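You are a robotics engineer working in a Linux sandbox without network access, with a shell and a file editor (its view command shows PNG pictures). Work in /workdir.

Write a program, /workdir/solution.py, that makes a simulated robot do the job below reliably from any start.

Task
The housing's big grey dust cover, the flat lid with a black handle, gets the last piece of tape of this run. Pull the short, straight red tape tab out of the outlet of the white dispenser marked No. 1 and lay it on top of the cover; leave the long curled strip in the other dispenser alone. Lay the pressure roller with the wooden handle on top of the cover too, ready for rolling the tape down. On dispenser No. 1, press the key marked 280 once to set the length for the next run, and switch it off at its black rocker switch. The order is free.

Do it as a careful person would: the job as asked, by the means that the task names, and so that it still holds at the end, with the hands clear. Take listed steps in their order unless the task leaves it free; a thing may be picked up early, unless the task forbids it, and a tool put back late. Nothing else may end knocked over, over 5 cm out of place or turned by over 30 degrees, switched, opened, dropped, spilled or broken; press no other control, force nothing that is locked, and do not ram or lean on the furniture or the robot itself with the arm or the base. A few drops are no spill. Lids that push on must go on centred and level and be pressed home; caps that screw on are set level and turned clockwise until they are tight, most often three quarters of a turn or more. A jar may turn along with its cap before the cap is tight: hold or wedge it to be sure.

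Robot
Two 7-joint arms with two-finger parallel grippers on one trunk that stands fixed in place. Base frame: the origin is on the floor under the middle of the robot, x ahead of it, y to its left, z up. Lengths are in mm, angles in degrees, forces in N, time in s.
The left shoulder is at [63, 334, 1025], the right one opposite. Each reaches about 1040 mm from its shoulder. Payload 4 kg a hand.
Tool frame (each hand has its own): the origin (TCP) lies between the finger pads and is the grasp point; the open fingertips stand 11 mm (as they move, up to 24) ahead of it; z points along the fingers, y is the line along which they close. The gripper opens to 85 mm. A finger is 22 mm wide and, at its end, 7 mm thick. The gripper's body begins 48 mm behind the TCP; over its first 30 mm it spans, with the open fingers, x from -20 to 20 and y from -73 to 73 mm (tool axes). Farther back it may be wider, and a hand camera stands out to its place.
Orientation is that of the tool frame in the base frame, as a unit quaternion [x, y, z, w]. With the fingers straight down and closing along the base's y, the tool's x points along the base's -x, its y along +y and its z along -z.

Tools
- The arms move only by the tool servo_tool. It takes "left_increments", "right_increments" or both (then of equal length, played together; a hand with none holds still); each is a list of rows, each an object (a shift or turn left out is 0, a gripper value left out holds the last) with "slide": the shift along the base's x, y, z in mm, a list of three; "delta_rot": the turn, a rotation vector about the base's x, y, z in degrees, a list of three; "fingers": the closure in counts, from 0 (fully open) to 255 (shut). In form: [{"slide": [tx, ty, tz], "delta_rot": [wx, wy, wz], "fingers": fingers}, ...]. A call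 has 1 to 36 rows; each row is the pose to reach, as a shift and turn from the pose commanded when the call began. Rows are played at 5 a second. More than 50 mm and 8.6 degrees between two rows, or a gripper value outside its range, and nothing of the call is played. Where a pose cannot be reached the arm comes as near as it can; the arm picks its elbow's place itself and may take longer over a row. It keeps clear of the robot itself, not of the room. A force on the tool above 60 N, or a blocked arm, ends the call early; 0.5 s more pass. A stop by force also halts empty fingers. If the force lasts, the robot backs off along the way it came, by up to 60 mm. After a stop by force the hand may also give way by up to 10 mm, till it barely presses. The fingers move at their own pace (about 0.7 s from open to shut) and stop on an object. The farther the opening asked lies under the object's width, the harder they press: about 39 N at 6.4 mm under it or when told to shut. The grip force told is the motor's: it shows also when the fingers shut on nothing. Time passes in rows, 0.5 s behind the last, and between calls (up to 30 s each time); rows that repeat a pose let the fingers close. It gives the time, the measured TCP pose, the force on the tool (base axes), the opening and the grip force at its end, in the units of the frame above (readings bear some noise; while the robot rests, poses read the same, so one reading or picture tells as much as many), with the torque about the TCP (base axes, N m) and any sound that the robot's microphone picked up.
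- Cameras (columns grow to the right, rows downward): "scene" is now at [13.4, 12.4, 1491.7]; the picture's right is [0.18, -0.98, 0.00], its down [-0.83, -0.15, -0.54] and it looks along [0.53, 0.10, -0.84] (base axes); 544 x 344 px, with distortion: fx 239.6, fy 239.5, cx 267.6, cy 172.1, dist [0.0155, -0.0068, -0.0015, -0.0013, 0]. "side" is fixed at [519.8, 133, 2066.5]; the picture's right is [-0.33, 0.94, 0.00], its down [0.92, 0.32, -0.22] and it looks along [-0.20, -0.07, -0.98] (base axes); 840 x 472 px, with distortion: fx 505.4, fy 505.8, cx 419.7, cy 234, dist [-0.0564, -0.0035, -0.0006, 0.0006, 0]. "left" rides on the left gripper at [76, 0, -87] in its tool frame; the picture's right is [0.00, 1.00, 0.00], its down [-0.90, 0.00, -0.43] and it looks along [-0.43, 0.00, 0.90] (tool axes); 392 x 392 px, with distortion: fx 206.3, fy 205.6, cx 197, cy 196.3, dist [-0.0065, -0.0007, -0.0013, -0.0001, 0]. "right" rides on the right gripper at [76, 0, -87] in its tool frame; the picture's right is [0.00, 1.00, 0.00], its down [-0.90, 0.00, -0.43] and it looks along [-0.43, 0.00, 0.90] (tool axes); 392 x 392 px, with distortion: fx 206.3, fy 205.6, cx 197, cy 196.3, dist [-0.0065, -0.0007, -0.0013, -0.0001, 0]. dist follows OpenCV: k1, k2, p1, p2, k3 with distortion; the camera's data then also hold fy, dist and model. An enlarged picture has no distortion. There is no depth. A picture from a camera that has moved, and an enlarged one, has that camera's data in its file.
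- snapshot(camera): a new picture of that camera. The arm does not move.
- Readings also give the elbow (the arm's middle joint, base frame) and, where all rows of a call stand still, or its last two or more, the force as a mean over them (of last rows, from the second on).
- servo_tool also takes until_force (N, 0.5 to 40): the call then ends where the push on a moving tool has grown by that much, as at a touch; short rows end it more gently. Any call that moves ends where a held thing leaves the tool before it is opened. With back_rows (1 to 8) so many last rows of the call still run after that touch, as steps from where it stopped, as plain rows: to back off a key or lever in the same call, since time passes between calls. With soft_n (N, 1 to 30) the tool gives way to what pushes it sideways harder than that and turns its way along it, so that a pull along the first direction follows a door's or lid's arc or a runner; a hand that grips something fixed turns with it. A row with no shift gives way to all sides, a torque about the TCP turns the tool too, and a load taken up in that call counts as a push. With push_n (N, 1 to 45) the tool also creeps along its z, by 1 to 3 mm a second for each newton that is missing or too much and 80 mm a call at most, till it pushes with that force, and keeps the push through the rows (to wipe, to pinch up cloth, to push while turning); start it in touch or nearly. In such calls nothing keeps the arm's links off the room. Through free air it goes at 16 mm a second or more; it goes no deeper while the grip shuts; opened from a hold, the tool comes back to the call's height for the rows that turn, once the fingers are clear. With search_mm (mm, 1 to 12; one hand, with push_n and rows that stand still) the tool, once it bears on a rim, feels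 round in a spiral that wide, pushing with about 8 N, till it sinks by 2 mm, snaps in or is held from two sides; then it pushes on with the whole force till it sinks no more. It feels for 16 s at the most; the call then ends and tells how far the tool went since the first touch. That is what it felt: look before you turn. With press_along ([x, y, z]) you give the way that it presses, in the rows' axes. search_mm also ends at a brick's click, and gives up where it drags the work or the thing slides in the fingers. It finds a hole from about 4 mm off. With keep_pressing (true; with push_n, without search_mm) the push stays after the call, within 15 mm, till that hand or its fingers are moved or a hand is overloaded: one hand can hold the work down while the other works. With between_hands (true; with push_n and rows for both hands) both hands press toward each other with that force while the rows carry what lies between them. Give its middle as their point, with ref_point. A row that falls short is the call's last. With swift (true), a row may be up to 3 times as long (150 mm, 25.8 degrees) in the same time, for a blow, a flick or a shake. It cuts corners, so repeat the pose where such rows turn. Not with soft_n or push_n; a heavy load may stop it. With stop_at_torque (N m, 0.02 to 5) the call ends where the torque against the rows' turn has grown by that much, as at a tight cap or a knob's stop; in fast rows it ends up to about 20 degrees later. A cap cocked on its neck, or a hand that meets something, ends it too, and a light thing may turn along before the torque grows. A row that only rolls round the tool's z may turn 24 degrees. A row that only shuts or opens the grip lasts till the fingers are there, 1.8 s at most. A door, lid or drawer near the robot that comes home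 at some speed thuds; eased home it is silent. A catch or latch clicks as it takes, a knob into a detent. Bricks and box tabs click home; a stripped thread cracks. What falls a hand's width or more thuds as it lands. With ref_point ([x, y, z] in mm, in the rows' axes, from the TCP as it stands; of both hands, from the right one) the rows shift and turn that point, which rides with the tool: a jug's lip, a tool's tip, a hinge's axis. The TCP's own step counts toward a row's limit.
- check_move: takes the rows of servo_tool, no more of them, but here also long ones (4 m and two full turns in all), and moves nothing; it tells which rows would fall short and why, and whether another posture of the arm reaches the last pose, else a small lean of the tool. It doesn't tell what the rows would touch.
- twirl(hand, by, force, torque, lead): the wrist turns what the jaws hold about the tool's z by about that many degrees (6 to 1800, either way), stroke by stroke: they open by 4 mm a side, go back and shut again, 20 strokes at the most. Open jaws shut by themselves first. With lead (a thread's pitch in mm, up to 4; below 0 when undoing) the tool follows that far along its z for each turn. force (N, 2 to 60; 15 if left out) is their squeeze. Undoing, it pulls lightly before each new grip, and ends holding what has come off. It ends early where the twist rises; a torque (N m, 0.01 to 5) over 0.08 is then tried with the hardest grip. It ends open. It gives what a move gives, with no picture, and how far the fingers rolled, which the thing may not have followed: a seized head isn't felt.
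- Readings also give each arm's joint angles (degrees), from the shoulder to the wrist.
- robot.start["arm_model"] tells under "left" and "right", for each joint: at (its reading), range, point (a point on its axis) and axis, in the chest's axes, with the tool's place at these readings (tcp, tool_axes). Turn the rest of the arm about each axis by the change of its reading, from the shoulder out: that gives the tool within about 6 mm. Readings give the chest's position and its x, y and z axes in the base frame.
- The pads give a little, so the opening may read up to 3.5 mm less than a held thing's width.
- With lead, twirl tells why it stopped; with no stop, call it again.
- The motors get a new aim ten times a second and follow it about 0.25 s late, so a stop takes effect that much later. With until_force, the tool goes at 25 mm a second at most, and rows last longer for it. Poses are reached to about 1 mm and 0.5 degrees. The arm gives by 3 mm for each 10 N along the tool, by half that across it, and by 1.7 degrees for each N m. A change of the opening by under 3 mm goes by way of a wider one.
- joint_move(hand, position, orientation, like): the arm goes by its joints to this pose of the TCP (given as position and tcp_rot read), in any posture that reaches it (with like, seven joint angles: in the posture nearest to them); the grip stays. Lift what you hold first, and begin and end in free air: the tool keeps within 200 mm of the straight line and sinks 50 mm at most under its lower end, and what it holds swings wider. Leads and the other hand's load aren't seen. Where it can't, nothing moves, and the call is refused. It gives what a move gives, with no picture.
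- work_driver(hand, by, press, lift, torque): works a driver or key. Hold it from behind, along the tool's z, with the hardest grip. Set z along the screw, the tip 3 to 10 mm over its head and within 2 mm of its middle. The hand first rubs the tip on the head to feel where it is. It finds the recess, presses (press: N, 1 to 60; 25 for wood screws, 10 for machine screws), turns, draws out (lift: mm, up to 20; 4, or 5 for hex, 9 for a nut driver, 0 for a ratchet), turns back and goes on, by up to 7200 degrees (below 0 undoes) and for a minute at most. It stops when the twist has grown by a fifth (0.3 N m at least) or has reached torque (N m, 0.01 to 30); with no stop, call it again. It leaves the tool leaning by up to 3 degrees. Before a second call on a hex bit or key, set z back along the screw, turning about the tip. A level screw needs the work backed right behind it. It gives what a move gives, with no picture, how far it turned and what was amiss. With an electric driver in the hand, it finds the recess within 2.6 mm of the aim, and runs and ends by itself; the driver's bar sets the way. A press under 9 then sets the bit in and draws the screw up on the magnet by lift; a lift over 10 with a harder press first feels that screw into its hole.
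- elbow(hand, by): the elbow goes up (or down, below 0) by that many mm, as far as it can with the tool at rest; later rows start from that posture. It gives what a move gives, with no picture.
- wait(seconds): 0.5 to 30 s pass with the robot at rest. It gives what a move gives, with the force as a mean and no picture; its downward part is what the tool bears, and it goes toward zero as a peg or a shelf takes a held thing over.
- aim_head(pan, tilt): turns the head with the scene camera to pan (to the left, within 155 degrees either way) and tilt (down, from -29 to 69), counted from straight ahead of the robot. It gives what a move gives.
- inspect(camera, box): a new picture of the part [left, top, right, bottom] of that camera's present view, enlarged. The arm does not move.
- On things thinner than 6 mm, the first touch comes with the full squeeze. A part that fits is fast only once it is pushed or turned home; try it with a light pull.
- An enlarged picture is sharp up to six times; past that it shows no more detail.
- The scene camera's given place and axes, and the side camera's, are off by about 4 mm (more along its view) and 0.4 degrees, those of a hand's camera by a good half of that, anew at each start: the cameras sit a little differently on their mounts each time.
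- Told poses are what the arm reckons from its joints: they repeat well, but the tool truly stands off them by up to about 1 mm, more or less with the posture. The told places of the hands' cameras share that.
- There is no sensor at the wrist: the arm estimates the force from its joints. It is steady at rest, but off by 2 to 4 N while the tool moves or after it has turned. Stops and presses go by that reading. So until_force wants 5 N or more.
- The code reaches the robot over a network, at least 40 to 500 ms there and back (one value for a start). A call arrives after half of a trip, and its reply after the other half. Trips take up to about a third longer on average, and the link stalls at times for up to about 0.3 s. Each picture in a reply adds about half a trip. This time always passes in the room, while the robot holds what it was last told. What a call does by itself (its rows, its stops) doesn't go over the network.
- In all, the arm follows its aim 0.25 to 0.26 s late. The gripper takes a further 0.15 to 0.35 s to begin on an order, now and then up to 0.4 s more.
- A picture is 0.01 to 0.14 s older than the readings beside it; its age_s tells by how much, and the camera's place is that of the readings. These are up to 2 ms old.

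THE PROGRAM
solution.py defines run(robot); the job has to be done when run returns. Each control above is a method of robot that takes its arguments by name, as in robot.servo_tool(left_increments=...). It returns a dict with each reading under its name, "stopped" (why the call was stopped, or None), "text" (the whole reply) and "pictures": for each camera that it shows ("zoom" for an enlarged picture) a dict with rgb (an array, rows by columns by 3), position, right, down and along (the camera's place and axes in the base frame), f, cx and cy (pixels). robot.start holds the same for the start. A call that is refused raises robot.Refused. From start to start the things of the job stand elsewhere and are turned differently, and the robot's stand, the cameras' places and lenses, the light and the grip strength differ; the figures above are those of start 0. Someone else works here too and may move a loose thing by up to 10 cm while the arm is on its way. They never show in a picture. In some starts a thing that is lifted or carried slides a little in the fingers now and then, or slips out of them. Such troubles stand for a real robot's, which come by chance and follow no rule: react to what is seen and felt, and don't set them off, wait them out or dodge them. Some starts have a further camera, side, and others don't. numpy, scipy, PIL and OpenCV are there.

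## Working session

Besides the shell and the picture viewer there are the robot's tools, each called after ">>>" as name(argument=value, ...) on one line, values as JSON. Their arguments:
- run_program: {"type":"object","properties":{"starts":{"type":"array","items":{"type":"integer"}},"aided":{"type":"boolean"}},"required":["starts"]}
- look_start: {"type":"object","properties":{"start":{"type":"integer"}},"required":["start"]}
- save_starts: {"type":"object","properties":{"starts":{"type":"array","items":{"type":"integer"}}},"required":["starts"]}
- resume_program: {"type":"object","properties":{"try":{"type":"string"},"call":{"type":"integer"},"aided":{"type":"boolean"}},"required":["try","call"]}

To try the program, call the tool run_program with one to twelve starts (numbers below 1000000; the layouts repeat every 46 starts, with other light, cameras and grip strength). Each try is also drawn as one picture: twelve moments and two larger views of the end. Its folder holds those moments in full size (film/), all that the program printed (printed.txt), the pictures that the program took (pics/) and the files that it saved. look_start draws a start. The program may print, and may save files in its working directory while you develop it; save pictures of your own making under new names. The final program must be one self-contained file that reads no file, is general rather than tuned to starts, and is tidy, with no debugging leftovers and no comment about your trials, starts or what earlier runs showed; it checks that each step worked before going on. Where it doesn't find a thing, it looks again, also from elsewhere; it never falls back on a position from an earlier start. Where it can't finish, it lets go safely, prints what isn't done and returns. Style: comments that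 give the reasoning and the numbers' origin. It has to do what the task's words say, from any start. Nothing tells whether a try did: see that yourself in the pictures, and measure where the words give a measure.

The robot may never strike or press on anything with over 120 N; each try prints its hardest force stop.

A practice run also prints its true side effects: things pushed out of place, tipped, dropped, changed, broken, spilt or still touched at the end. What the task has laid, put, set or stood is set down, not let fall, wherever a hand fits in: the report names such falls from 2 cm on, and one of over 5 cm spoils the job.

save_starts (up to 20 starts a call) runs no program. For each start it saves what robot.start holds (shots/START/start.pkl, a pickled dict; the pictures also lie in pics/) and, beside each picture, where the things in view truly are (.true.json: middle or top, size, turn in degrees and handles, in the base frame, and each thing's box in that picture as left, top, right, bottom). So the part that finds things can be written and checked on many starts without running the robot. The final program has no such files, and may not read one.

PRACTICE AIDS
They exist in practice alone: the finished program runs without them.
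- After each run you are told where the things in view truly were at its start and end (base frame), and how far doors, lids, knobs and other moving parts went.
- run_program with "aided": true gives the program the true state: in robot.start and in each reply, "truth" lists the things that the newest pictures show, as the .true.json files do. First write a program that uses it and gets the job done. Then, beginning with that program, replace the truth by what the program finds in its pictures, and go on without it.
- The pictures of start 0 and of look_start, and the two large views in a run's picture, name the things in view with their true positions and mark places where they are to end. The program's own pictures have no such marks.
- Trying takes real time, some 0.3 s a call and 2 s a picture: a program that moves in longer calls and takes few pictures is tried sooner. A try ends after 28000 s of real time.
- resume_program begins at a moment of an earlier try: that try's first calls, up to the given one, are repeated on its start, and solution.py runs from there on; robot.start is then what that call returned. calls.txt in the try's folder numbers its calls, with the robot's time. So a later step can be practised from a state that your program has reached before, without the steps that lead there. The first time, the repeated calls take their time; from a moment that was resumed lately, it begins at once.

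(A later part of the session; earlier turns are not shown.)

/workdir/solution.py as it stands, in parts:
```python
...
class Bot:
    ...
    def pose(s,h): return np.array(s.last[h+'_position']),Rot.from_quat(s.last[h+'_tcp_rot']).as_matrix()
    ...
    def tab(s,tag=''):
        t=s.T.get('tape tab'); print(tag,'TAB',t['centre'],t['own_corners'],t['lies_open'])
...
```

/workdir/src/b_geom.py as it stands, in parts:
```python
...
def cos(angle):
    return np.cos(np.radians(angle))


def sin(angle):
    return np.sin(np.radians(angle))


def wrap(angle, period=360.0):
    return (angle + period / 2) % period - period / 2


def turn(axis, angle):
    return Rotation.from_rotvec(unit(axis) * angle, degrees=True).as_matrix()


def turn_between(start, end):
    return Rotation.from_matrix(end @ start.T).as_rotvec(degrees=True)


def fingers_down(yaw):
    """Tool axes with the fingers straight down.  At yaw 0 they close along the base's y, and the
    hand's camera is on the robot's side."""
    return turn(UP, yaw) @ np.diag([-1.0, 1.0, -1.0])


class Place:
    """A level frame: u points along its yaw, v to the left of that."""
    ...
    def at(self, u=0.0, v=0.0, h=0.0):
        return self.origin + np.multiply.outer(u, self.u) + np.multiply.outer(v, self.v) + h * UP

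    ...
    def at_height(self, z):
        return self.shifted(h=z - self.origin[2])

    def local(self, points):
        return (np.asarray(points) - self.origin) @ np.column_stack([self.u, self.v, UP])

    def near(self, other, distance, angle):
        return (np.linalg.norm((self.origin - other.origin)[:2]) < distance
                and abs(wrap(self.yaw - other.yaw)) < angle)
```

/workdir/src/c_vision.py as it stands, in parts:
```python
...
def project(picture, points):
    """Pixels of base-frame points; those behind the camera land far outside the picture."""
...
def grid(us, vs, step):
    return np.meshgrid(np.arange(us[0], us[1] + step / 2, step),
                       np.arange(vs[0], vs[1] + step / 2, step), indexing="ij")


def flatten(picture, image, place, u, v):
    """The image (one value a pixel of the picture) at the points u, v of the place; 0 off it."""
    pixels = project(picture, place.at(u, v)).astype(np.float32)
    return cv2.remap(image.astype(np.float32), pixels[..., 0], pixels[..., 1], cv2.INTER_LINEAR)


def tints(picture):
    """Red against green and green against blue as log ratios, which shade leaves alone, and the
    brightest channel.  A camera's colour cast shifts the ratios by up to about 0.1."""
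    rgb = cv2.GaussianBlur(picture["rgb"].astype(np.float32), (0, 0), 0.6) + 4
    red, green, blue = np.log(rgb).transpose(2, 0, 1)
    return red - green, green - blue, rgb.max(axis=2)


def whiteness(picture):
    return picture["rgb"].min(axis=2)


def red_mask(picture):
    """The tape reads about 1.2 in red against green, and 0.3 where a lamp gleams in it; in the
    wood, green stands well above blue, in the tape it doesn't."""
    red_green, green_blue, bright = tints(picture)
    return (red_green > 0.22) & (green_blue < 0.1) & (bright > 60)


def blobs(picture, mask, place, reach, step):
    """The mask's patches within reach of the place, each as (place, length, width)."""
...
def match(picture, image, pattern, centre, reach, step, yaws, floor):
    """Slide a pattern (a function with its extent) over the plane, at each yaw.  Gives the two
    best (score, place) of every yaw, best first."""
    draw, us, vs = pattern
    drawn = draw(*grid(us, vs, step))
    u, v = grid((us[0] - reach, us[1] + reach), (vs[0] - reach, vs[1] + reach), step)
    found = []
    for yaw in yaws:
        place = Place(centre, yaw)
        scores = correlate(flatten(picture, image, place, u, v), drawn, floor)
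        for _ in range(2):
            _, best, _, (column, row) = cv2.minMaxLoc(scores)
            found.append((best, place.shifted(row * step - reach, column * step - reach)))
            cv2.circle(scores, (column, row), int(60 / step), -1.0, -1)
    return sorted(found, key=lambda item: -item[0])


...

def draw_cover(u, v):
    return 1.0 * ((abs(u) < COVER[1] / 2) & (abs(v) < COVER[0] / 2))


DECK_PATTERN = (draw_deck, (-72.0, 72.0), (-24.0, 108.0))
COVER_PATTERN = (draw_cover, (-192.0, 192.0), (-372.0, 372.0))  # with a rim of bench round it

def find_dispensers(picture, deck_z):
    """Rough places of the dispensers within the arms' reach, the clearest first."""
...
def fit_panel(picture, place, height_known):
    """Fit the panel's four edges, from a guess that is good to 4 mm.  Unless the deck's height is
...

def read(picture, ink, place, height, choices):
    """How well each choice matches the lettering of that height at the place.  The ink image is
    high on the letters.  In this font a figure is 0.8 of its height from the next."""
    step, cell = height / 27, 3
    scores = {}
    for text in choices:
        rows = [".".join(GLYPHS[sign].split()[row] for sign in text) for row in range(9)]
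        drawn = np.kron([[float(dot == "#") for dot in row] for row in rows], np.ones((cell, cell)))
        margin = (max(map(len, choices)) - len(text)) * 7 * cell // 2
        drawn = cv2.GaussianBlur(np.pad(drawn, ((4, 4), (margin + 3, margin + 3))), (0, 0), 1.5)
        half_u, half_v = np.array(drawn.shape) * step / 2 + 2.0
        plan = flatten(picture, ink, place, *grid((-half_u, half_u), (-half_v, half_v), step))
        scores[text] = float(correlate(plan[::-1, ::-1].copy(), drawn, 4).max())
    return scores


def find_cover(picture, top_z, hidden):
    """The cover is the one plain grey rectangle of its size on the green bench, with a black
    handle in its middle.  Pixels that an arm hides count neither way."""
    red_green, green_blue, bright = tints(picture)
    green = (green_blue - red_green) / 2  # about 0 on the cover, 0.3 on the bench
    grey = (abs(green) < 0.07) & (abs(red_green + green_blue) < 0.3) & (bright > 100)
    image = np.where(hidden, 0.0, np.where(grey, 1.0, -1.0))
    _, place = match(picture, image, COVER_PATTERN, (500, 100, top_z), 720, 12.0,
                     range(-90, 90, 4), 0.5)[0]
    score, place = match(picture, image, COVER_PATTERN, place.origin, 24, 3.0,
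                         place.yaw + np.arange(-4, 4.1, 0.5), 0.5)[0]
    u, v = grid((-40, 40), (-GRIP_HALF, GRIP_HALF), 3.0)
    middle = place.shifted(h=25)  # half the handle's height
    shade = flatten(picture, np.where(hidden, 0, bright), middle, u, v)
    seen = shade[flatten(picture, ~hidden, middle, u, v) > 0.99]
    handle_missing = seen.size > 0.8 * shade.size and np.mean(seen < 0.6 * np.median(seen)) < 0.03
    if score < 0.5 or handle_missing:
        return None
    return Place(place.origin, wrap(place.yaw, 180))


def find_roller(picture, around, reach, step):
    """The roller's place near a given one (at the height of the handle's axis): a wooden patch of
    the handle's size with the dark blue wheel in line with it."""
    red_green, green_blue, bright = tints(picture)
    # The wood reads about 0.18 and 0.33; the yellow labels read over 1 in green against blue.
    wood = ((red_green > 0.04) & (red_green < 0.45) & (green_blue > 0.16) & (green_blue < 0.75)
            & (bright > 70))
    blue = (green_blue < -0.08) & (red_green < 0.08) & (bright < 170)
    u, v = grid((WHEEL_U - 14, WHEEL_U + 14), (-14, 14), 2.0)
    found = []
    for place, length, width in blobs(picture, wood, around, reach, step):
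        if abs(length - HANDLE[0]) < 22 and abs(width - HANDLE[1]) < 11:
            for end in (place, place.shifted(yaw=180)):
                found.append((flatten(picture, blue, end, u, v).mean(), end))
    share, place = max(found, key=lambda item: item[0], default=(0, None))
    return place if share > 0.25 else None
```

View /workdir/tmp/m.png

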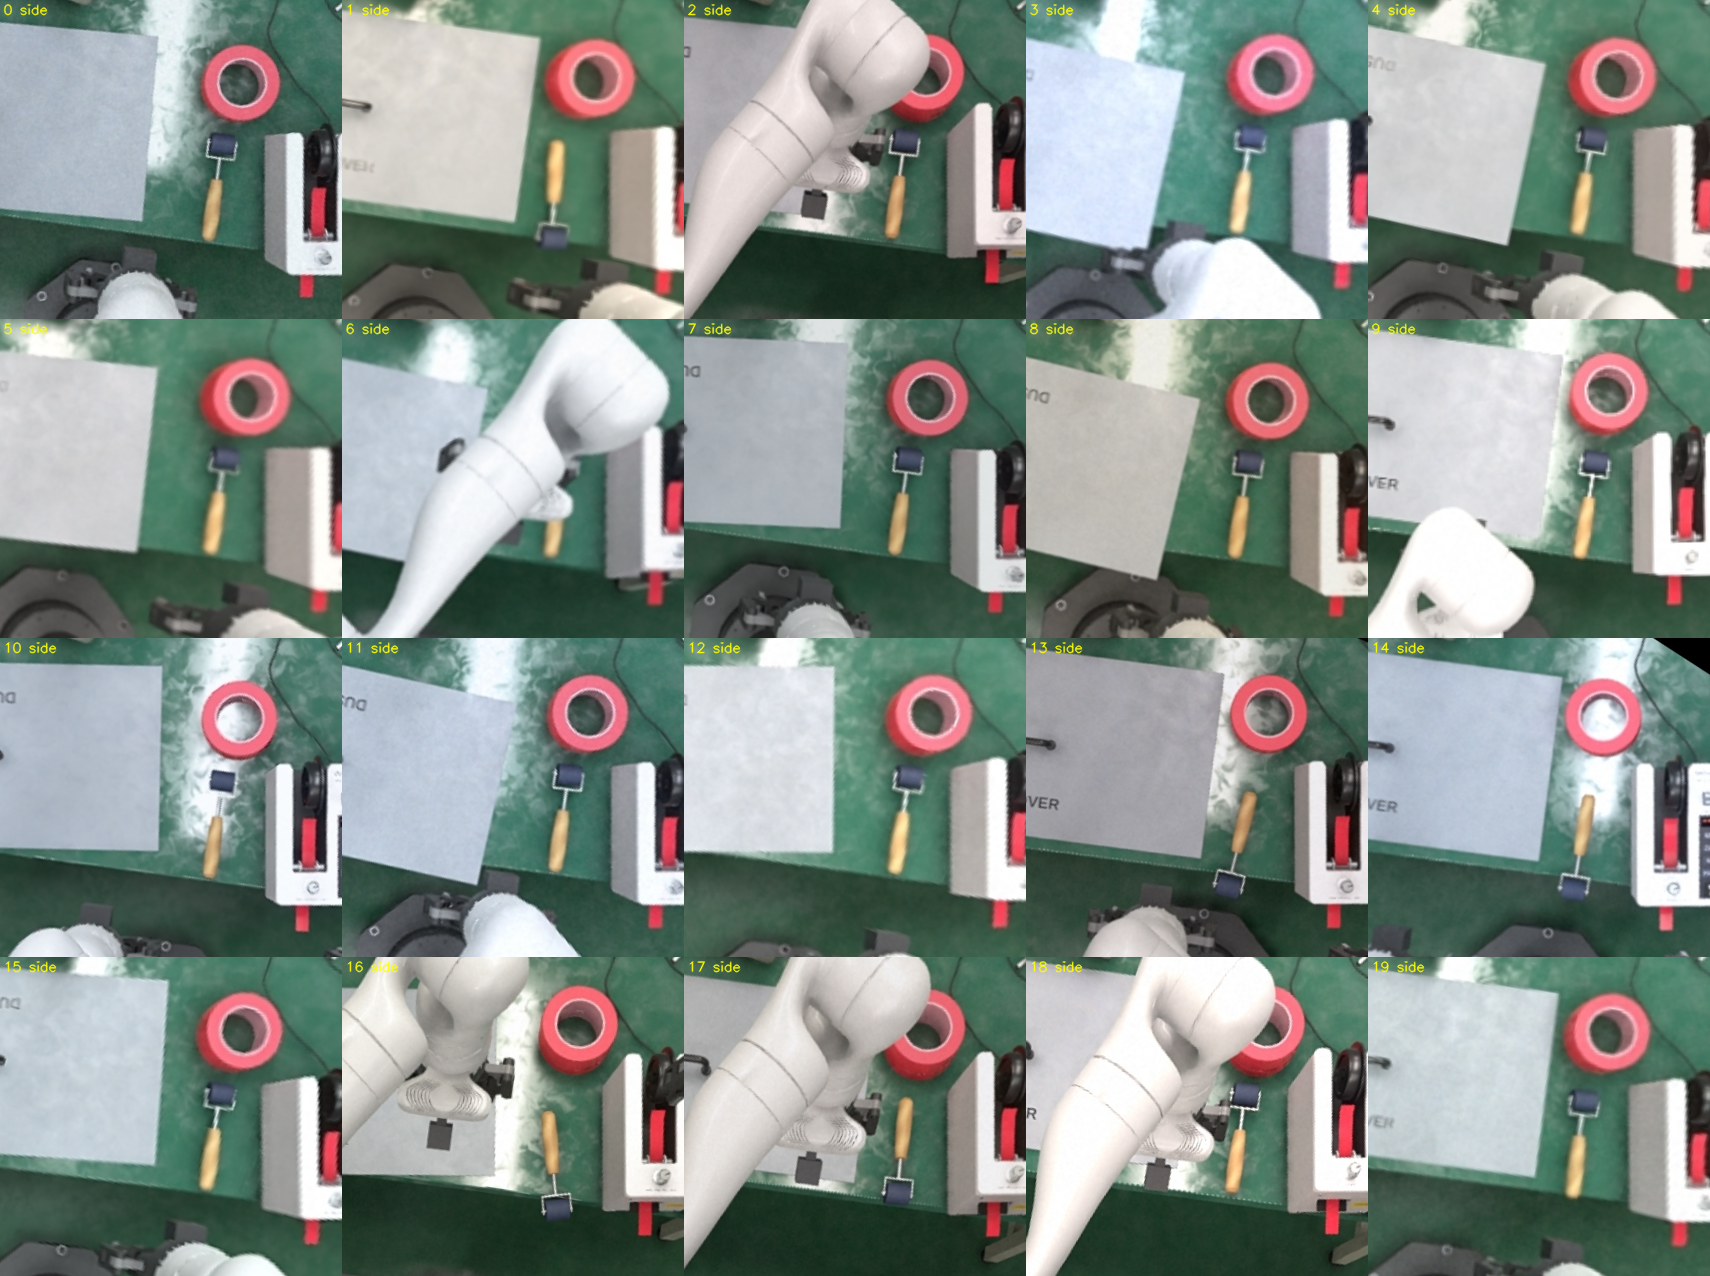

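```bash
cd /workdir && python3 - <<'EOF'
import re
s=open('src/c_vision.py').read()
s=s.replace('''def draw_cover(u, v):''','''def draw_panel(u, v):
    return 1.0 - ((abs(u) < PANEL[0] / 2) & (abs(v) < PANEL[1] / 2))


def draw_cover(u, v):''')
s=s.replace('''COVER_PATTERN = (''','''PANEL_PATTERN = (draw_panel, (-70.5, 70.5), (-24.0, 24.0))  # with a rim of deck round it
COVER_PATTERN = (''')
s=s.replace('''def find_cover(picture, top_z, hidden):''','''def read_display(picture, dispenser):
    """What the display shows; "" where its red segments are dark."""
    place = dispenser.shifted(DISPLAY_U)
    glow = picture["rgb"][..., 0].astype(float) - picture["rgb"][..., 2]
    if np.mean(flatten(picture, glow, place, *grid((-6, 6), (-12, 12), 0.5)) > 60) < 0.03:
        return ""
    return best(read(picture, glow, place, DISPLAY_FIGURES, ("---", "60", "280", "680")))


def find_cover(picture, top_z):''')
s=s.replace('''    red_green, green_blue, bright = tints(picture)
    green = (''','''    red_green, green_blue, bright = tints(picture)
    hidden = picture["hidden"]
    green = (''')
s=s.replace("_, best, _, (column, row)","_, score, _, (column, row)").replace("found.append((best, place","found.append((score, place")
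s=s.replace('''def read(picture''','''def best(scores):
    return max(scores, key=scores.get)


def read(picture''')
i=s.index('def find_roller')
s=s[:i]+'''def find_handles(picture, around, reach, step):
    """Wooden patches of the size of the roller's handle, near a place at the height of its axis."""
    red_green, green_blue, bright = tints(picture)
    # The wood reads about 0.18 and 0.33; the yellow labels read over 1 in green against blue.
    wood = ((red_green > 0.04) & (red_green < 0.45) & (green_blue > 0.16) & (green_blue < 0.75)
            & (bright > 70))
    return [place.shifted(yaw=end) for place, length, width in blobs(picture, wood, around, reach, step)
            if abs(length - HANDLE[0]) < 22 and abs(width - HANDLE[1]) < 11 for end in (0, 180)]


def find_roller(picture, around, reach, step):
    """The roller is the handle that has the dark blue wheel in line with it."""
    red_green, green_blue, bright = tints(picture)
    blue = (green_blue < -0.08) & (red_green < 0.08) & (bright < 170)
    u, v = grid((WHEEL_U - 14, WHEEL_U + 14), (-14, 14), 2.0)
    shares = {place: flatten(picture, blue, place, u, v).mean()
              for place in find_handles(picture, around, reach, step)}
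    return best(shares) if shares and max(shares.values()) > 0.25 else None


def find_tab_tip(picture, dispenser):
    """Where the tab ends that stands out of the outlet, as a place at the shelf's height, or None.
    It has to be short and straight: red all the way from the shelf, and none beyond its tip."""
    outlet = dispenser.shifted(0, OUTLET_V, SHELF_H)
    u, v = grid((SHELF_U - TAB[0], SHELF_U), (-TAB[1], TAB[1]), 0.5)
    red = flatten(picture, red_mask(picture), outlet, u, v) > 0.5
    across = red.sum(axis=1) * 0.5 > 0.6 * TAB[1]
    if across.all() or not across[-20:].all():
        return None
    tip = np.flatnonzero(~across)[-1] + 1
    return outlet.shifted(u[tip, 0], np.mean(v[tip:][red[tip:]]))


def find_laid_tab(picture, cover):
    """A red patch of the tab's size that lies wholly on the cover."""
    for place, length, width in blobs(picture, red_mask(picture), cover, COVER[0] / 2, 1.0):
        if (abs(length - TAB[0]) < 15 and abs(width - TAB[1]) < 8
                and on_cover(cover, place.at(np.array([-length, length]) / 2))):
            return place
    return None


def on_cover(cover, points):
    return bool(np.all(abs(cover.local(points)[:, :2]) < (COVER[1] / 2, COVER[0] / 2)))


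'''
open('src/c_vision.py','w').write(s)
EOF
cat > src/a_head.py <<'EOF'
"""Set and switch off tape dispenser No. 1, and lay its tape tab and the roller on the dust cover.

The right hand works the dispenser's controls and lends its camera; the left hand carries the
roller and the tab.  Everything is found by flattening a picture onto the level plane in which the
thing lies, where it has its true size and shape.  Lengths are in mm, angles in degrees.
"""
import cv2
import numpy as np
from scipy.spatial.transform import Rotation

UP = np.array([0.0, 0.0, 1.0])

# ---- The robot, from its data sheet and its arm model.
SHOULDER = {"left": (63.0, 334.0, 1025.0), "right": (63.0, -334.0, 1025.0)}
WRIST = 310.0         # the wrist's centre lies this far behind the TCP
TIP = 24.0            # the shut fingertips lie this far ahead of it
PAD_CORNER = np.array([-9.7, 0.0, 22.7])  # just inside the shut pads' corner away from the camera
FULL_GAP, SHUT = 85.0, 0.0
GUARD = 12.0          # N: ends a move near things; three times the error of the force reading

# ---- The things, as measured on them.  The bench's height only seeds the first search: the
# height that the hands work with is seen and then felt on the dispenser.
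USUAL_BENCH = 780.0
DECK = 154.0          # the dispenser's top above the bench

# On the dispenser, u runs from the outlet to the back and v to the left, both from the middle of
# the dark key panel; heights count from the deck.
PANEL = (125.0, 33.0)
LENGTH_KEYS_U = (-5.5, 13.5, 32.5)
KEY_TOP, KEY_TRAVEL, KEY_FIGURES = 3.5, 2.0, 7.0
ROCKER_OFF_U, ROCKER_TOP = -43.5, 10.0   # the half marked O
DISPLAY_U, DISPLAY_FIGURES = 52.0, 9.0
NUMBER_UV, NUMBER_FIGURES = (115.5, -15.5), 3.3  # the digit of "TAPE FEED No. 1"
OUTLET_V, SHELF_H = 58.0, -74.0      # the black shelf in the outlet, on which the tab sticks
SHELF_U, CUTTER_U = -88.0, -64.0     # the shelf's front edge, and the tab's inner end
TAB = (60.0, 20.0)

COVER = (680.0, 320.0)               # on the cover, u is the short way and v the long way
COVER_THICK = 3.0
GRIP_HALF = 70.0                     # half the length of the cover's handle

# On the roller, u runs from the middle of the wooden handle to the wheel.
HANDLE = (96.0, 24.0)
WHEEL_U = 110.0
ROLLER_U = (-48.0, 124.0)


class Trouble(Exception):
    """A step can't go on as planned."""


EOF
cat > src/d_rig.py <<'EOF'
# -------------------------------------------------------------------------------------- moving

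class Rig:
    """The robot with its newest readings."""

    def __init__(self, robot):
        self.robot = robot
        self.readings = dict(robot.start)
        # Each hand rests high before its own shoulder, out of the head camera's view of the
        # bench, and turned so that its last joint has room both ways.
        self.left = Hand(self, "left", (330, 330, 1220), 30, [0, 0, 0, 75, 0, 105, 145])
        self.right = Hand(self, "right", (330, -420, 1200), -30, [-15, 0, 0, 75, 0, 105, 165])

    def call(self, control, **arguments):
        try:
            reply = getattr(self.robot, control)(**arguments)
        except self.robot.Refused as refusal:
            raise Trouble(f"{control} was refused: {refusal}") from None
        self.readings.update(reply)
        return reply

    def picture(self, camera, reply):
        """The reply's picture, with the camera's place corrected and the robot's parts marked."""
        (picture,) = reply["pictures"].values()
        hidden = np.zeros(picture["rgb"].shape[:2], np.uint8)
        picture = dict(picture, camera=camera)
        for hand in (self.left, self.right):
            if hand.side == camera:
                picture["position"] = picture["position"] - hand.axes @ hand.eye_error
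                hidden[int(0.55 * len(hidden)):] = 1  # the camera's own fingers
                continue
            for point, radius in hand.outline():
                depth = (point - picture["position"]) @ picture["along"]
                if depth > radius:
                    cv2.circle(hidden, project(picture, point).astype(int).tolist(),
                               int(picture["f"] * radius / depth), 1, -1)
        return dict(picture, hidden=hidden.astype(bool))

    def look(self, camera):
        return self.picture(camera, self.call("snapshot", camera=camera))

    def zoom(self, picture, place, half_u, half_v):
        """A new, enlarged picture of the part of that view which shows the rectangle."""
        pixels = project(picture, place.at(np.array([-1, -1, 1, 1]) * half_u,
                                           np.array([-1, 1, -1, 1]) * half_v))
        size = np.array(picture["rgb"].shape[1::-1])
        low, high = pixels.min(axis=0), pixels.max(axis=0)
        half = size / 2 * np.clip(max((high - low) / size), 1 / 6, 1)  # sharp up to six times
        middle = np.clip((low + high) / 2, half, size - half)
        box = [int(edge) for edge in (*(middle - half), *(middle + half))]
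        return self.picture(picture["camera"], self.call("inspect", camera=picture["camera"], box=box))


class Hand:
    """One arm.  A pose is the TCP's position with the tool's axes, as the columns of a matrix."""

    def __init__(self, rig, side, rest, rest_yaw, rest_joints):
        self.rig, self.side = rig, side
        self.rest, self.rest_joints = (np.array(rest, float), fingers_down(rest_yaw)), rest_joints
        # The camera's place in the tool frame as told, and by how much it has proved to be off.
        self.eye = self.axes.T @ (rig.readings["pictures"][side]["position"] - self.position)
        self.eye_error = np.zeros(3)

    @property
    def position(self):
        return np.array(self.rig.readings[f"{self.side}_position"])

    @property
    def axes(self):
        return Rotation.from_quat(self.rig.readings[f"{self.side}_tcp_rot"]).as_matrix()

    @property
    def gap(self):
        return self.rig.readings[f"{self.side}_finger_gap"]

    def outline(self):
        """Balls that cover the arm: its links are about 100 thick, the open gripper 150."""
        joints = [SHOULDER[self.side], self.rig.readings[f"{self.side}_elbow"],
                  self.position - WRIST * self.axes[:, 2], self.position]
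        return [(point, radius) for start, end, radius in zip(joints, joints[1:], (65, 60, 75))
                for point in np.linspace(start, end, 12)]

    def is_at(self, pose):
        return (np.linalg.norm(pose[0] - self.position) < 4
                and np.linalg.norm(turn_between(self.axes, pose[1])) < 3)

    def shifted(self, shift):
        return self.position + shift, self.axes

    def rows(self, poses):
        return [{"slide": (position - self.position).tolist(),
                 "delta_rot": turn_between(self.axes, axes).tolist()} for position, axes in poses]

    def servo(self, rows, **options):
        return self.rig.call("servo_tool", **{f"{self.side}_increments": rows}, **options)["stopped"]

    def play(self, poses, step, **options):
        """Go straight from pose to pose, by at most the step and 8 degrees a row.  Gives the
        reason of a stop, or None."""
        way = []
        for (start, start_axes), (end, end_axes) in zip([self.shifted(0), *poses], poses):
            spin = turn_between(start_axes, end_axes)
            count = int(max(np.linalg.norm(end - start) / step, np.linalg.norm(spin) / 8)) + 1
            for share in np.arange(1, count + 1) / count:
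                part = Rotation.from_rotvec(spin * share, degrees=True).as_matrix()
                way.append((start + (end - start) * share, part @ start_axes))
        for first in range(0, len(way), 22):  # so that no call turns by half a turn or more
            stopped = self.servo(self.rows(way[first:first + 22]), **options)
            if stopped:
                return stopped
        return None

    def go(self, *poses, step=45.0, **options):
        stopped = self.play(poses, step, **options)
        if stopped or not self.is_at(poses[-1]):
            raise Trouble(f"the {self.side} hand didn't get there ({stopped or 'out of reach'})")

    def creep(self, *poses, step=4.0):
        self.go(*poses, step=step, until_force=GUARD)

    def travel(self, pose, clear_z):
        """Go to the pose, crossing over at the clear height or above it."""
        self.go(*[(np.append(position[:2], max(position[2], clear_z)), axes)
                  for position, axes in (self.shifted(0), pose)], pose)

    def can_reach(self, poses):
        reply = self.rig.call("check_move", **{f"{self.side}_increments": self.rows(poses)})
        return "every row is in reach" in reply["text"]

    def swing(self, pose, joints):
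        """Go by the joints, which also settles the arm's posture."""
        self.rig.call("joint_move", hand=self.side, position=pose[0].tolist(), like=joints,
                      orientation=Rotation.from_matrix(pose[1]).as_quat().tolist())
        if not self.is_at(pose):
            raise Trouble(f"the {self.side} arm didn't get into its posture")

    def park(self, clear_z):
        if not self.is_at(self.rest):
            if self.position[2] < clear_z:
                self.play([self.shifted((clear_z - self.position[2]) * UP)], 45.0)
            self.swing(self.rest, self.rest_joints)

    def grip(self, gap):
        self.servo([{"fingers": round(255 * (1 - gap / FULL_GAP))}])


EOF
cat > src/e_job.py <<'EOF'
# ------------------------------------------------------------------------------------- the job

ATTEMPTS = 4
HEAD_VIEWS = ((0, 56), (30, 54), (-30, 54), (0, 40))  # pan and tilt
CLEARANCE = 270.0      # TCP over the bench in transit: the tips pass 60 over the tallest tape roll
VIEW_HEIGHT = 210.0    # the right camera over the deck, which keeps that hand at the clearance

ROLLER_GAP = 44.0      # 10 to spare on each side of the handle, and still narrow beside the dispenser
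ROLLER_GRASP_U = 18.0  # on the handle, but towards the heavier head
ROLLER_LIFT = 28.0     # well over the cover's edge, and no real fall if the roller slips
ROLLER_SITE = (-10.0, -215.0)  # on the cover: between its handle and its nearer end

# The tab is pinched flat, one pad above and one below.  There is no room for the arm straight in
# front of the outlet, so the fingers come in askew, from the left, and pinch with a corner.
TAB_SKEWS = (55, 50, 60, 45, 65)
TAB_GAP = 35.0
TAB_BITE = 13.0        # of the tab's tip in the pads: a firm hold with little glue on the lower one
TAPE_FELT = 0.4        # the shut fingers read 0 when empty and about 1.1 on the tape
TAB_POSTURE = [80, 35, 0, 115, -45, -45, 80]  # the elbow up and ahead, clear of the bench
TAB_SITE = (-58.0, -40.0)  # on the cover: where the tab's far end comes down, before the handle
# A straight pull shears the glue on the shelf and drags the whole dispenser along, so the tab is
# peeled: its tip swings up round the shelf's edge and follows the line of parting inwards.  These
# are (u, height, pitch) of the pinch.
PEEL = ((0.3, 3.4, 9), (1.1, 6.8, 18), (2.5, 10.2, 27), (4.5, 13.6, 36), (7, 17, 45),
        (14, 34, 45), (9, 50, 45), (-15, 70, 45))
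# The hanging end is set on the cover and the pinch swings down round it, glue side first, with
# more slack the more of it lies flat.  These are (slope, share of the free length, pitch).
LAY = ((66, 1.0, 60), (55, 0.97, 65), (40, 0.95, 70), (25, 0.93, 75), (15, 0.915, 80), (8, 0.91, 80))


def pinch_pose(place, skew, u, h, pitch):
    """The pose that has the pads' corner at u, h, the tape along u, and its free end dipped by
    the pitch."""
    along = cos(skew) * place.u - sin(skew) * place.v
    axes = turn(place.v, pitch) @ np.column_stack([np.cross(-UP, along), -UP, along])
    return place.at(u, 0, h) - axes @ PAD_CORNER, axes


class Job:
    def __init__(self, robot):
        self.rig = Rig(robot)
        self.left, self.right = self.rig.left, self.rig.right
        self.bench, self.bench_felt = USUAL_BENCH, False
        self.dispenser = None
        self.key_presses = self.rocker_presses = 0
        self.held_skew = None  # set while the left hand holds the peeled tab

    # ---- Looking about.

    @property
    def clear_z(self):
        return self.bench + CLEARANCE

    def park(self):
        self.right.park(self.clear_z)
        self.left.park(self.clear_z)

    def views(self):
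        """Pictures of the bench for as long as they are wanted: from the head, turned this way
        and that, and then from each hand, held high over its half."""
        self.park()
        for pan, tilt in HEAD_VIEWS:
            self.rig.call("aim_head", pan=pan, tilt=tilt)
            yield self.rig.look("scene")
        for hand, y in ((self.left, 230), (self.right, -200)):
            hand.travel((np.array([510, y, hand.rest[0][2]]), hand.rest[1]), self.clear_z)
            yield self.rig.look(hand.side)
            self.park()

    def search(self, name, find):
        for picture in self.views():
            place = find(picture)
            if place:
                return place
        raise Trouble(f"{name} is nowhere to be seen")

    def search_cover(self):
        return self.search("the cover", lambda picture: find_cover(picture, self.bench + COVER_THICK))

    def search_roller(self):
        ahead = Place((500, 100, self.bench + HANDLE[1] / 2), 0)
        return self.search("the roller", lambda picture: find_roller(picture, ahead, 750, 2.5))

    def cover_now(self, cover):
        """The cover's place once more, in case it has been moved while the hand was on its way."""
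        self.rig.call("aim_head", pan=HEAD_VIEWS[1][0], tilt=HEAD_VIEWS[1][1])
        seen = find_cover(self.rig.look("scene"), cover.origin[2])
        return seen if seen and not seen.near(cover, 20, 5) else cover

    def sight(self, guess, u=0.0, v=0.0, yaw=-90.0):
        """Bring the right camera over that point of a dispenser and measure its place.  Gives the
        place, the picture and an enlarged one of the panel."""
        axes = fingers_down(guess.yaw + yaw)
        self.right.travel((guess.at(u, v, VIEW_HEIGHT) - axes @ self.right.eye, axes), self.clear_z)
        picture = self.rig.look("right")
        heights = (0,) if self.bench_felt else (-24, -12, 0, 12, 24)
        score, place = max((match(picture, whiteness(picture), PANEL_PATTERN, guess.at(h=h), 45, 1.5,
                                  guess.yaw + np.arange(-12, 13, 2), 20)[0] for h in heights),
                           key=lambda item: item[0])
        if score < 0.7:
            raise Trouble("the dispenser isn't where it was")
        close = self.rig.zoom(picture, place, PANEL[0] / 2 + 8, PANEL[1] / 2 + 8)
        return fit_panel(close, place, self.bench_felt), picture, close

    def is_number_one(self, picture, place):
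        digit = place.shifted(*NUMBER_UV)
        label = self.rig.zoom(picture, digit, 15, 15)
        scores = read(label, 255 - whiteness(label), digit, NUMBER_FIGURES, ("1", "2"))
        return scores["1"] > max(scores["2"], 0.6)

    def find_number_one(self):
        """Read the dispensers' labels, from the left on, till one says No. 1."""
        for view in self.views():
            for rough in sorted(find_dispensers(view, self.bench + DECK), key=lambda p: -p.origin[1]):
                try:
                    place, picture, _ = self.sight(rough)
                except Trouble:
                    continue
                if self.is_number_one(picture, place):
                    return self.true_up(place)
            self.park()
        raise Trouble("dispenser No. 1 is nowhere to be seen")

    def true_up(self, place):
        """The camera sits up to 3 mm off its told place.  A second sight with the hand turned half
        round errs the other way: the truth lies midway, and the error is known from then on."""
        position, axes = self.right.position, self.right.axes
        self.right.go((position, turn(UP, -90) @ axes))
        other = self.sight(place, yaw=-270)[0]
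        self.right.go((position, turn(UP, -90) @ axes))
        if not other.near(place, 16, 3):
            raise Trouble("the dispenser has been moved")
        error = (place.origin - other.origin) * (0.5, 0.5, 0)
        self.right.eye_error += axes.T @ error
        self.bench = place.origin[2] - DECK
        return Place(place.origin - error, place.yaw)

    def sight_number_one(self, u=0.0, v=0.0):
        """A fresh look at No. 1; it is searched for anew if it wasn't where it had been."""
        guess, self.dispenser = self.dispenser or self.find_number_one(), None
        place, picture, close = self.sight(guess, u, v)
        if not place.near(guess, 40, 10):
            raise Trouble("the dispenser has been moved")
        self.dispenser = place
        return picture, close

    # ---- The controls.

    def press(self, u, top, force):
        """Press the panel at u with the shut fingers, and let go again in the same call.  They
        close along u, so their 14 mm fit between the neighbouring keys.  Gives the height at which
        the tips met the force, or None."""
        hand, axes = self.right, fingers_down(self.dispenser.yaw - 90)
        hand.grip(SHUT)
        hand.travel((self.dispenser.at(u, 0, top + TIP + 30), axes), self.clear_z)
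        hand.creep((self.dispenser.at(u, 0, top + TIP + 8), axes))
        start = hand.position[2]
        rows = [{"slide": [0, 0, -depth]} for depth in range(1, 19)] + [{"slide": [0, 0, 0]}]
        stopped = hand.servo(rows, until_force=force, back_rows=1)
        return hand.position[2] - 18 - TIP if stopped else None

    def set_length(self):
        _, close = self.sight_number_one()
        shown = read_display(close, self.dispenser)
        # The key is to be pressed once: again only where the display proves that it didn't take.
        if self.key_presses == 0 or shown == "---":
            fits = {u: read(close, whiteness(close), self.dispenser.shifted(u, 0, KEY_TOP),
                            KEY_FIGURES, ("60", "280", "680")) for u in LENGTH_KEYS_U}
            key_u = best({u: scores["280"] for u, scores in fits.items()})
            if best(fits[key_u]) != "280":
                raise Trouble("no key reads 280")
            self.key_presses += 1
            bottom = self.press(key_u, KEY_TOP, 4 + 3 * self.key_presses)
            shown = read_display(self.sight_number_one()[1], self.dispenser)
            if shown == "280" and bottom:
                self.bench, self.bench_felt = bottom - (KEY_TOP - KEY_TRAVEL) - DECK, True
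                self.dispenser = self.dispenser.at_height(self.bench + DECK)
        if shown != "280":
            raise Trouble(f"the display shows '{shown}'")

    def switch_off(self):
        if read_display(self.sight_number_one()[1], self.dispenser):
            self.rocker_presses += 1
            self.press(ROCKER_OFF_U, ROCKER_TOP, 5 + 3 * self.rocker_presses)
            if read_display(self.sight_number_one()[1], self.dispenser):
                raise Trouble("the display is still lit")

    # ---- The roller.

    @property
    def holds_roller(self):
        return abs(self.left.gap - HANDLE[1]) < 6

    def roller_pose(self, roller, height):
        """The fingers straddle the handle, their tips 4 mm over the bench at height 0.  Of the two
        yaws that do so, the left wrist can reach the one between -30 and 150."""
        return (roller.at(ROLLER_GRASP_U, 0, TIP + 4 - HANDLE[1] / 2 + height),
                fingers_down(wrap(roller.yaw - 60, 180) + 60))

    def pick_roller(self, roller):
        hand = self.left
        hand.grip(ROLLER_GAP)
        for _ in range(ATTEMPTS):
            hand.travel(self.roller_pose(roller, 190), self.clear_z)
            roller = find_roller(self.rig.look("left"), roller, 220, 1.0)
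            if not roller:
                raise Trouble("the roller isn't where it was")
            hand.go(self.roller_pose(roller, 190))
            hand.creep(self.roller_pose(roller, 50), step=5)
            # From here the gripper hides the wheel, but the handle tells whether it still lies there.
            if any(handle.near(roller, 10, 8)
                   for handle in find_handles(self.rig.look("left"), roller, 100, 1.0)):
                hand.creep(self.roller_pose(roller, 0))
                hand.grip(SHUT)
                if not self.holds_roller:
                    raise Trouble("the fingers missed the roller's handle")
                return roller
        raise Trouble("the roller doesn't stay where it is")

    def set_down(self):
        """Lower the roller till it bears, and let go.  If it hangs askew, one end meets the force
        early: then the hand goes on down and levels it."""
        hand, level = self.left, self.bench + COVER_THICK + TIP + 4
        for _ in range(3):
            hand.play([hand.shifted((level - 6 - hand.position[2]) * UP)], 2.0, until_force=6)
            if hand.position[2] < level + 5:
                break
        held = self.holds_roller
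        hand.grip(ROLLER_GAP)
        return held

    def move_roller(self):
        hand, cover = self.left, self.search_cover()
        roller = self.pick_roller(self.search_roller())
        middle = hand.axes.T @ (roller.at(np.mean(ROLLER_U)) - hand.position)
        hand.creep(hand.shifted(ROLLER_LIFT * UP))
        for _ in range(ATTEMPTS):
            # The turn to the left keeps the last joint off its limit over the cover.
            axes = fingers_down(cover.yaw + 25)
            end = cover.at(*ROLLER_SITE) - axes @ middle
            end[2] = hand.position[2]
            # Mostly sideways at first and unturned, to get clear of what stands behind the roller.
            u, v, _ = cover.local(end) - cover.local(hand.position)
            hand.go(hand.shifted(u / 4 * cover.u + v / 2 * cover.v), (end, axes), step=20)
            before, cover = cover, self.cover_now(cover)
            if cover is before:
                break
        if not self.set_down():
            raise Trouble("the roller has slipped")

    def check_roller(self):
        cover, roller = self.search_cover(), self.search_roller()
        if not on_cover(cover, roller.at(np.array(ROLLER_U))):
            raise Trouble("the roller doesn't lie on the cover")

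    # ---- The tab.

    def sight_tab(self):
        """The place of the pinch.  From over the deck's front edge, the camera sees both the panel
        and the outlet."""
        picture, _ = self.sight_number_one(-65, 30)
        outlet = self.dispenser.shifted(SHELF_U - TAB[0] / 2, OUTLET_V, SHELF_H)
        tip = find_tab_tip(self.rig.zoom(picture, outlet, 45, 45), self.dispenser)
        # The tip droops a little, and the pads' corner reaches less far to the right than to the left.
        return tip and tip.shifted(TAB_BITE, -2, -1.5)

    def stage(self, pinch):
        """High over the outlet, where the left arm takes the posture for the tab."""
        return pinch_pose(pinch, TAB_SKEWS[0], 10, 220, 45)

    def way_in(self, pinch, skew):
        """Down past the tab's tip with 9 mm to spare, so that it then slides between the pads."""
        return [pinch_pose(pinch, skew, -TAB_BITE - 9, h, pitch) for h, pitch in ((130, 20), (50, 0), (0, 0))]

    def way_over(self, pinch, skew, cover):
        """From over the outlet to over the cover, on a bow that keeps the wrist off the shoulder."""
        start = pinch_pose(pinch, skew, 0, 170, 60)
        end = pinch_pose(cover.shifted(*TAB_SITE), skew, -20, 110, 60)
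        return [start, (np.append((start[0] + end[0])[:2] / 2 + (120, 0), start[0][2]), end[1]), end]

    def way_down(self, skew, cover):
        free = TAB[0] - TAB_BITE + 1
        return [pinch_pose(cover.shifted(*TAB_SITE), skew, -free * share * cos(slope),
                           free * share * sin(slope), pitch) for slope, share, pitch in LAY]

    def pull_tab(self, cover):
        hand, pinch = self.left, self.sight_tab()
        if not pinch:
            raise Trouble("no short, straight tab stands out of the outlet")
        self.park()
        hand.grip(TAB_GAP)
        hand.swing(self.stage(pinch), TAB_POSTURE)
        for skew in TAB_SKEWS:
            if hand.can_reach([*self.way_in(pinch, skew), pinch_pose(pinch, skew, 0, 0, 0),
                               *(pinch_pose(pinch, skew, *knot) for knot in PEEL),
                               *self.way_over(pinch, skew, cover), *self.way_down(skew, cover)]):
                break
        else:
            raise Trouble("the tab is out of reach")
        high, *low = self.way_in(pinch, skew)
        hand.go(high, step=25)
        hand.creep(*low, step=5)
        try:
            before, pinch = pinch, self.sight_tab()
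            if not (pinch and pinch.near(before, 6, 4)):
                raise Trouble("the tab has been moved")
            hand.creep(pinch_pose(pinch, skew, 0, 0, 0))
            hand.grip(SHUT)
            if hand.gap < TAPE_FELT:
                raise Trouble("the fingers missed the tab")
            hand.creep(*(pinch_pose(pinch, skew, *knot) for knot in PEEL), step=2.5)
            if hand.gap < TAPE_FELT or self.sight_tab():
                raise Trouble("the tab didn't come away in the fingers")
        except Trouble:
            hand.grip(TAB_GAP)
            hand.play([hand.shifted(-25 * before.u)], 4.0)
            raise
        self.held_skew = skew
        self.right.park(self.clear_z)
        return pinch

    def lay_tab(self, pinch, cover):
        hand, skew = self.left, self.held_skew
        hand.go(*self.way_over(pinch, skew, cover), step=25)
        if hand.gap < TAPE_FELT:
            raise Trouble("the tab has slipped")
        cover = self.cover_now(cover)
        first, *rest = self.way_down(skew, cover)
        hand.go((first[0] + 50 * UP, first[1]), step=25)
        hand.creep(first)
        hand.play(rest, 3.0, until_force=GUARD)
        # The lower pad sticks to the glue: opened by degrees, it peels off without lifting the tab.
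        for gap in (10, 20, 30, 45):
            hand.grip(gap)
        hand.play([hand.shifted(-15 * cover.u), hand.shifted(-15 * cover.u + 40 * UP)], 4.0)
        self.held_skew = None

    def move_tab(self):
        cover = self.search_cover()
        if self.held_skew:
            pinch = self.pinch
            self.left.swing(self.stage(pinch), TAB_POSTURE)
        else:
            pinch = self.pinch = self.pull_tab(cover)
        self.lay_tab(pinch, cover)

    def check_tab(self):
        cover = self.search_cover()
        self.search("the laid tab", lambda picture: find_laid_tab(
            self.rig.zoom(picture, cover.shifted(TAB_SITE[0] - 30, TAB_SITE[1]), 130, 130), cover))

    def recover(self):
        if self.holds_roller:
            self.set_down()
        self.park()


def run(robot):
    job = Job(robot)
    steps = {"press the key 280": [job.set_length],
             "switch the dispenser off": [job.switch_off],
             "lay the roller on the cover": [job.move_roller, job.check_roller],
             "lay the tab on the cover": [job.move_tab, job.check_tab]}
    for name, parts in steps.items():
        for _ in range(ATTEMPTS):
            try:
                for part in parts:
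                    part()
                break
            except Trouble as trouble:
                print(f"{name}: {trouble}")
                job.recover()
        else:
            print("Not done:", name)
    job.park()
EOF
cat > src/z_dev.py <<'EOF'


# ---- development logging
_call = Rig.call
def _logged(self, control, **a):
    r = _call(self, control, **a)
    if control in ("servo_tool", "joint_move"):
        side = a.get("hand") or ("left" if "left_increments" in a else "right")
        R = self.readings
        n = len(a.get(side + "_increments", []))
        _log.write(f"t={R['clock']} {control[:5]} {side} n={n} uf={a.get('until_force')} p={R[side+'_position']} F={R[side+'_contact_force']} gap={R[side+'_finger_gap']} gf={R[side+'_grip_force']} q={R[side+'_joint angles']} el={R[side+'_elbow']} {str(r['stopped'])[:90] if r['stopped'] else ''} {R.get('sound','') if 'sound' in r else ''}\n")
    elif control == "check_move":
        _log.write("check: " + r["text"][:400].replace("\n", " ") + "\n")
    else:
        _log.write(f"{control} {a}\n")
    _log.flush()
    return r
Rig.call = _logged
_log = open("log.txt", "w")
def _show(x):
    if isinstance(x, Place): return f"P({x.origin.round(1).tolist()},{x.yaw:.1f})"
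    if isinstance(x, dict): return "pic" if "rgb" in x else str({k: round(v, 2) for k, v in x.items()})
    if isinstance(x, (list, tuple)): return "[" + ",".join(_show(y) for y in x) + "]"
    return str(x)
def _wrap(f, name):
    def g(*a, **k):
        r = f(*a, **k)
        _log.write(f"   >> {name} -> {_show(r)}\n")
        return r
    return g
for _n in ("find_dispensers", "fit_panel", "read", "read_display", "find_cover", "find_roller", "find_handles", "find_tab_tip", "find_laid_tab"):
    globals()[_n] = _wrap(globals()[_n], _n)
for _n in ("press", "true_up"):
    setattr(Job, _n, _wrap(getattr(Job, _n), _n))
_print = print
def print(*a):
    _print(*a); _log.write("!! " + " ".join(map(str, a)) + "\n")
EOF
cat > build.sh <<'EOF'
#!/bin/bash
cd /workdir
cat src/a_head.py src/b_geom.py src/c_vision.py src/d_rig.py src/e_job.py > solution.py
if [ "$1" != final ]; then cat src/z_dev.py >> solution.py; fi
if [ -n "$2" ]; then cat "$2" >> solution.py; fi
python3 -m py_compile solution.py && rm -rf __pycache__ && wc -l solution.py
EOF
chmod +x build.sh && ./build.sh
```

```text
934 solution.py
```

>>> run_program(starts=[0])

```text
start 0: the program ran to its end; ended at 288 s after 148 calls; force stops 0; side effects: none; picture: runs/011_start0/film.png
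truly, at the start (base frame, mm): tape tab middle [361.0, -259.0, 859.0], its own corners [[330.0, -253.0, 856.0], [333.0, -273.0, 856.0], [392.0, -265.0, 860.0], [389.0, -245.0, 860.0]], 100% lying open; dust cover middle [556.0, 357.0, 806.0], turned -87.0 degrees; pressure roller middle [482.0, -105.0, 793.0], turned 0.0 degrees; first dispenser short length key middle [475.0, -302.0, 936.0], slid to -0.0 (shut 0.0, open 2.0); first dispenser power switch middle [412.0, -311.0, 939.0], turned to 7.0 degrees (shut -7.0, open 7.0); first dispenser roller knob middle [408.0, -253.0, 946.0], turned to 70.0 degrees (shut -70.0, open 70.0); first dispenser feed key middle [437.0, -307.0, 936.0], slid to -0.0 (shut 0.0, open 2.0); first dispenser tab length key middle [456.0, -305.0, 936.0], slid to -0.0 (shut 0.0, open 2.0); second dispenser roller knob middle [426.0, -393.0, 946.0], turned to 70.0 degrees (shut -70.0, open 70.0); first dispenser long length key middle [494.0, -300.0, 936.0], slid to -0.0 (shut 0.0, open 2.0); first dispenser mode switch middle [548.0, -293.0, 939.0], turned to -7.0 degrees (shut -7.0, open 7.0); second dispenser power switch middle [430.0, -451.0, 939.0], turned to 7.0 degrees (shut -7.0, open 7.0); second dispenser feed key middle [455.0, -447.0, 936.0], slid to -0.0 (shut 0.0, open 2.0); second dispenser tab length key middle [474.0, -445.0, 936.0], slid to -0.0 (shut 0.0, open 2.0); second dispenser short length key middle [493.0, -442.0, 936.0], slid to -0.0 (shut 0.0, open 2.0); first dispenser reel hub middle [565.0, -238.0, 910.0], turned to 0.0 degrees (shut 0.0, open 360.0)
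truly, at the end (base frame, mm): tape tab middle [469.0, 321.0, 784.0], its own corners [[439.0, 329.0, 784.0], [440.0, 309.0, 784.0], [499.0, 312.0, 784.0], [499.0, 332.0, 784.0]], 100% lying open; dust cover middle [556.0, 357.0, 806.0], turned -87.0 degrees; pressure roller middle [557.0, 144.0, 796.0], turned 28.0 degrees; first dispenser short length key middle [475.0, -302.0, 936.0], slid to -0.0 (shut 0.0, open 2.0); first dispenser power switch middle [412.0, -311.0, 939.0], turned to -7.0 degrees (shut -7.0, open 7.0); second dispenser roller knob middle [426.0, -393.0, 946.0], turned to 70.0 degrees (shut -70.0, open 70.0); second dispenser power switch middle [430.0, -451.0, 939.0], turned to 7.0 degrees (shut -7.0, open 7.0); second dispenser feed key middle [455.0, -447.0, 936.0], slid to -0.0 (shut 0.0, open 2.0); second dispenser tab length key middle [474.0, -445.0, 936.0], slid to -0.0 (shut 0.0, open 2.0); first dispenser feed key middle [437.0, -307.0, 936.0], slid to -0.0 (shut 0.0, open 2.0); second dispenser short length key middle [493.0, -442.0, 936.0], slid to -0.0 (shut 0.0, open 2.0); first dispenser roller knob middle [408.0, -253.0, 946.0], turned to 70.0 degrees (shut -70.0, open 70.0); first dispenser tab length key middle [456.0, -305.0, 936.0], slid to -0.0 (shut 0.0, open 2.0); second dispenser long length key middle [512.0, -440.0, 936.0], slid to -0.0 (shut 0.0, open 2.0); first dispenser long length key middle [494.0, -300.0, 936.0], slid to -0.0 (shut 0.0, open 2.0); second dispenser mode switch middle [566.0, -433.0, 939.0], turned to -7.0 degrees (shut -7.0, open 7.0)
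truly, parts that move: first dispenser short length key slides from 0 (shut) to 2 (open) mm: -0 at the start, -0 to -0 on the way, -0 at the end; first dispenser power switch turns from -7 (shut) to 7 (open) degrees: 7 at the start, -7 to 7 on the way, -7 at the end; first dispenser roller knob turns from -70 (shut) to 70 (open) degrees: 70 at the start, 70 to 70 on the way, 70 at the end; first dispenser feed key slides from 0 (shut) to 2 (open) mm: -0 at the start, -0 to -0 on the way, -0 at the end; first dispenser tab length key slides from 0 (shut) to 2 (open) mm: -0 at the start, -0 to -0 on the way, -0 at the end; second dispenser roller knob turns from -70 (shut) to 70 (open) degrees: 70 at the start, 70 to 70 on the way, 70 at the end; first dispenser long length key slides from 0 (shut) to 2 (open) mm: -0 at the start, -0 to -0 on the way, -0 at the end; first dispenser mode switch turns from -7 (shut) to 7 (open) degrees: -7 at the start, -7 to -7 on the way, -7 at the end
press the key 280: the display shows '---'
press the key 280: the display shows '---'
press the key 280: the display shows '---'
press the key 280: the display shows '---'
Not done: press the key 280
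```

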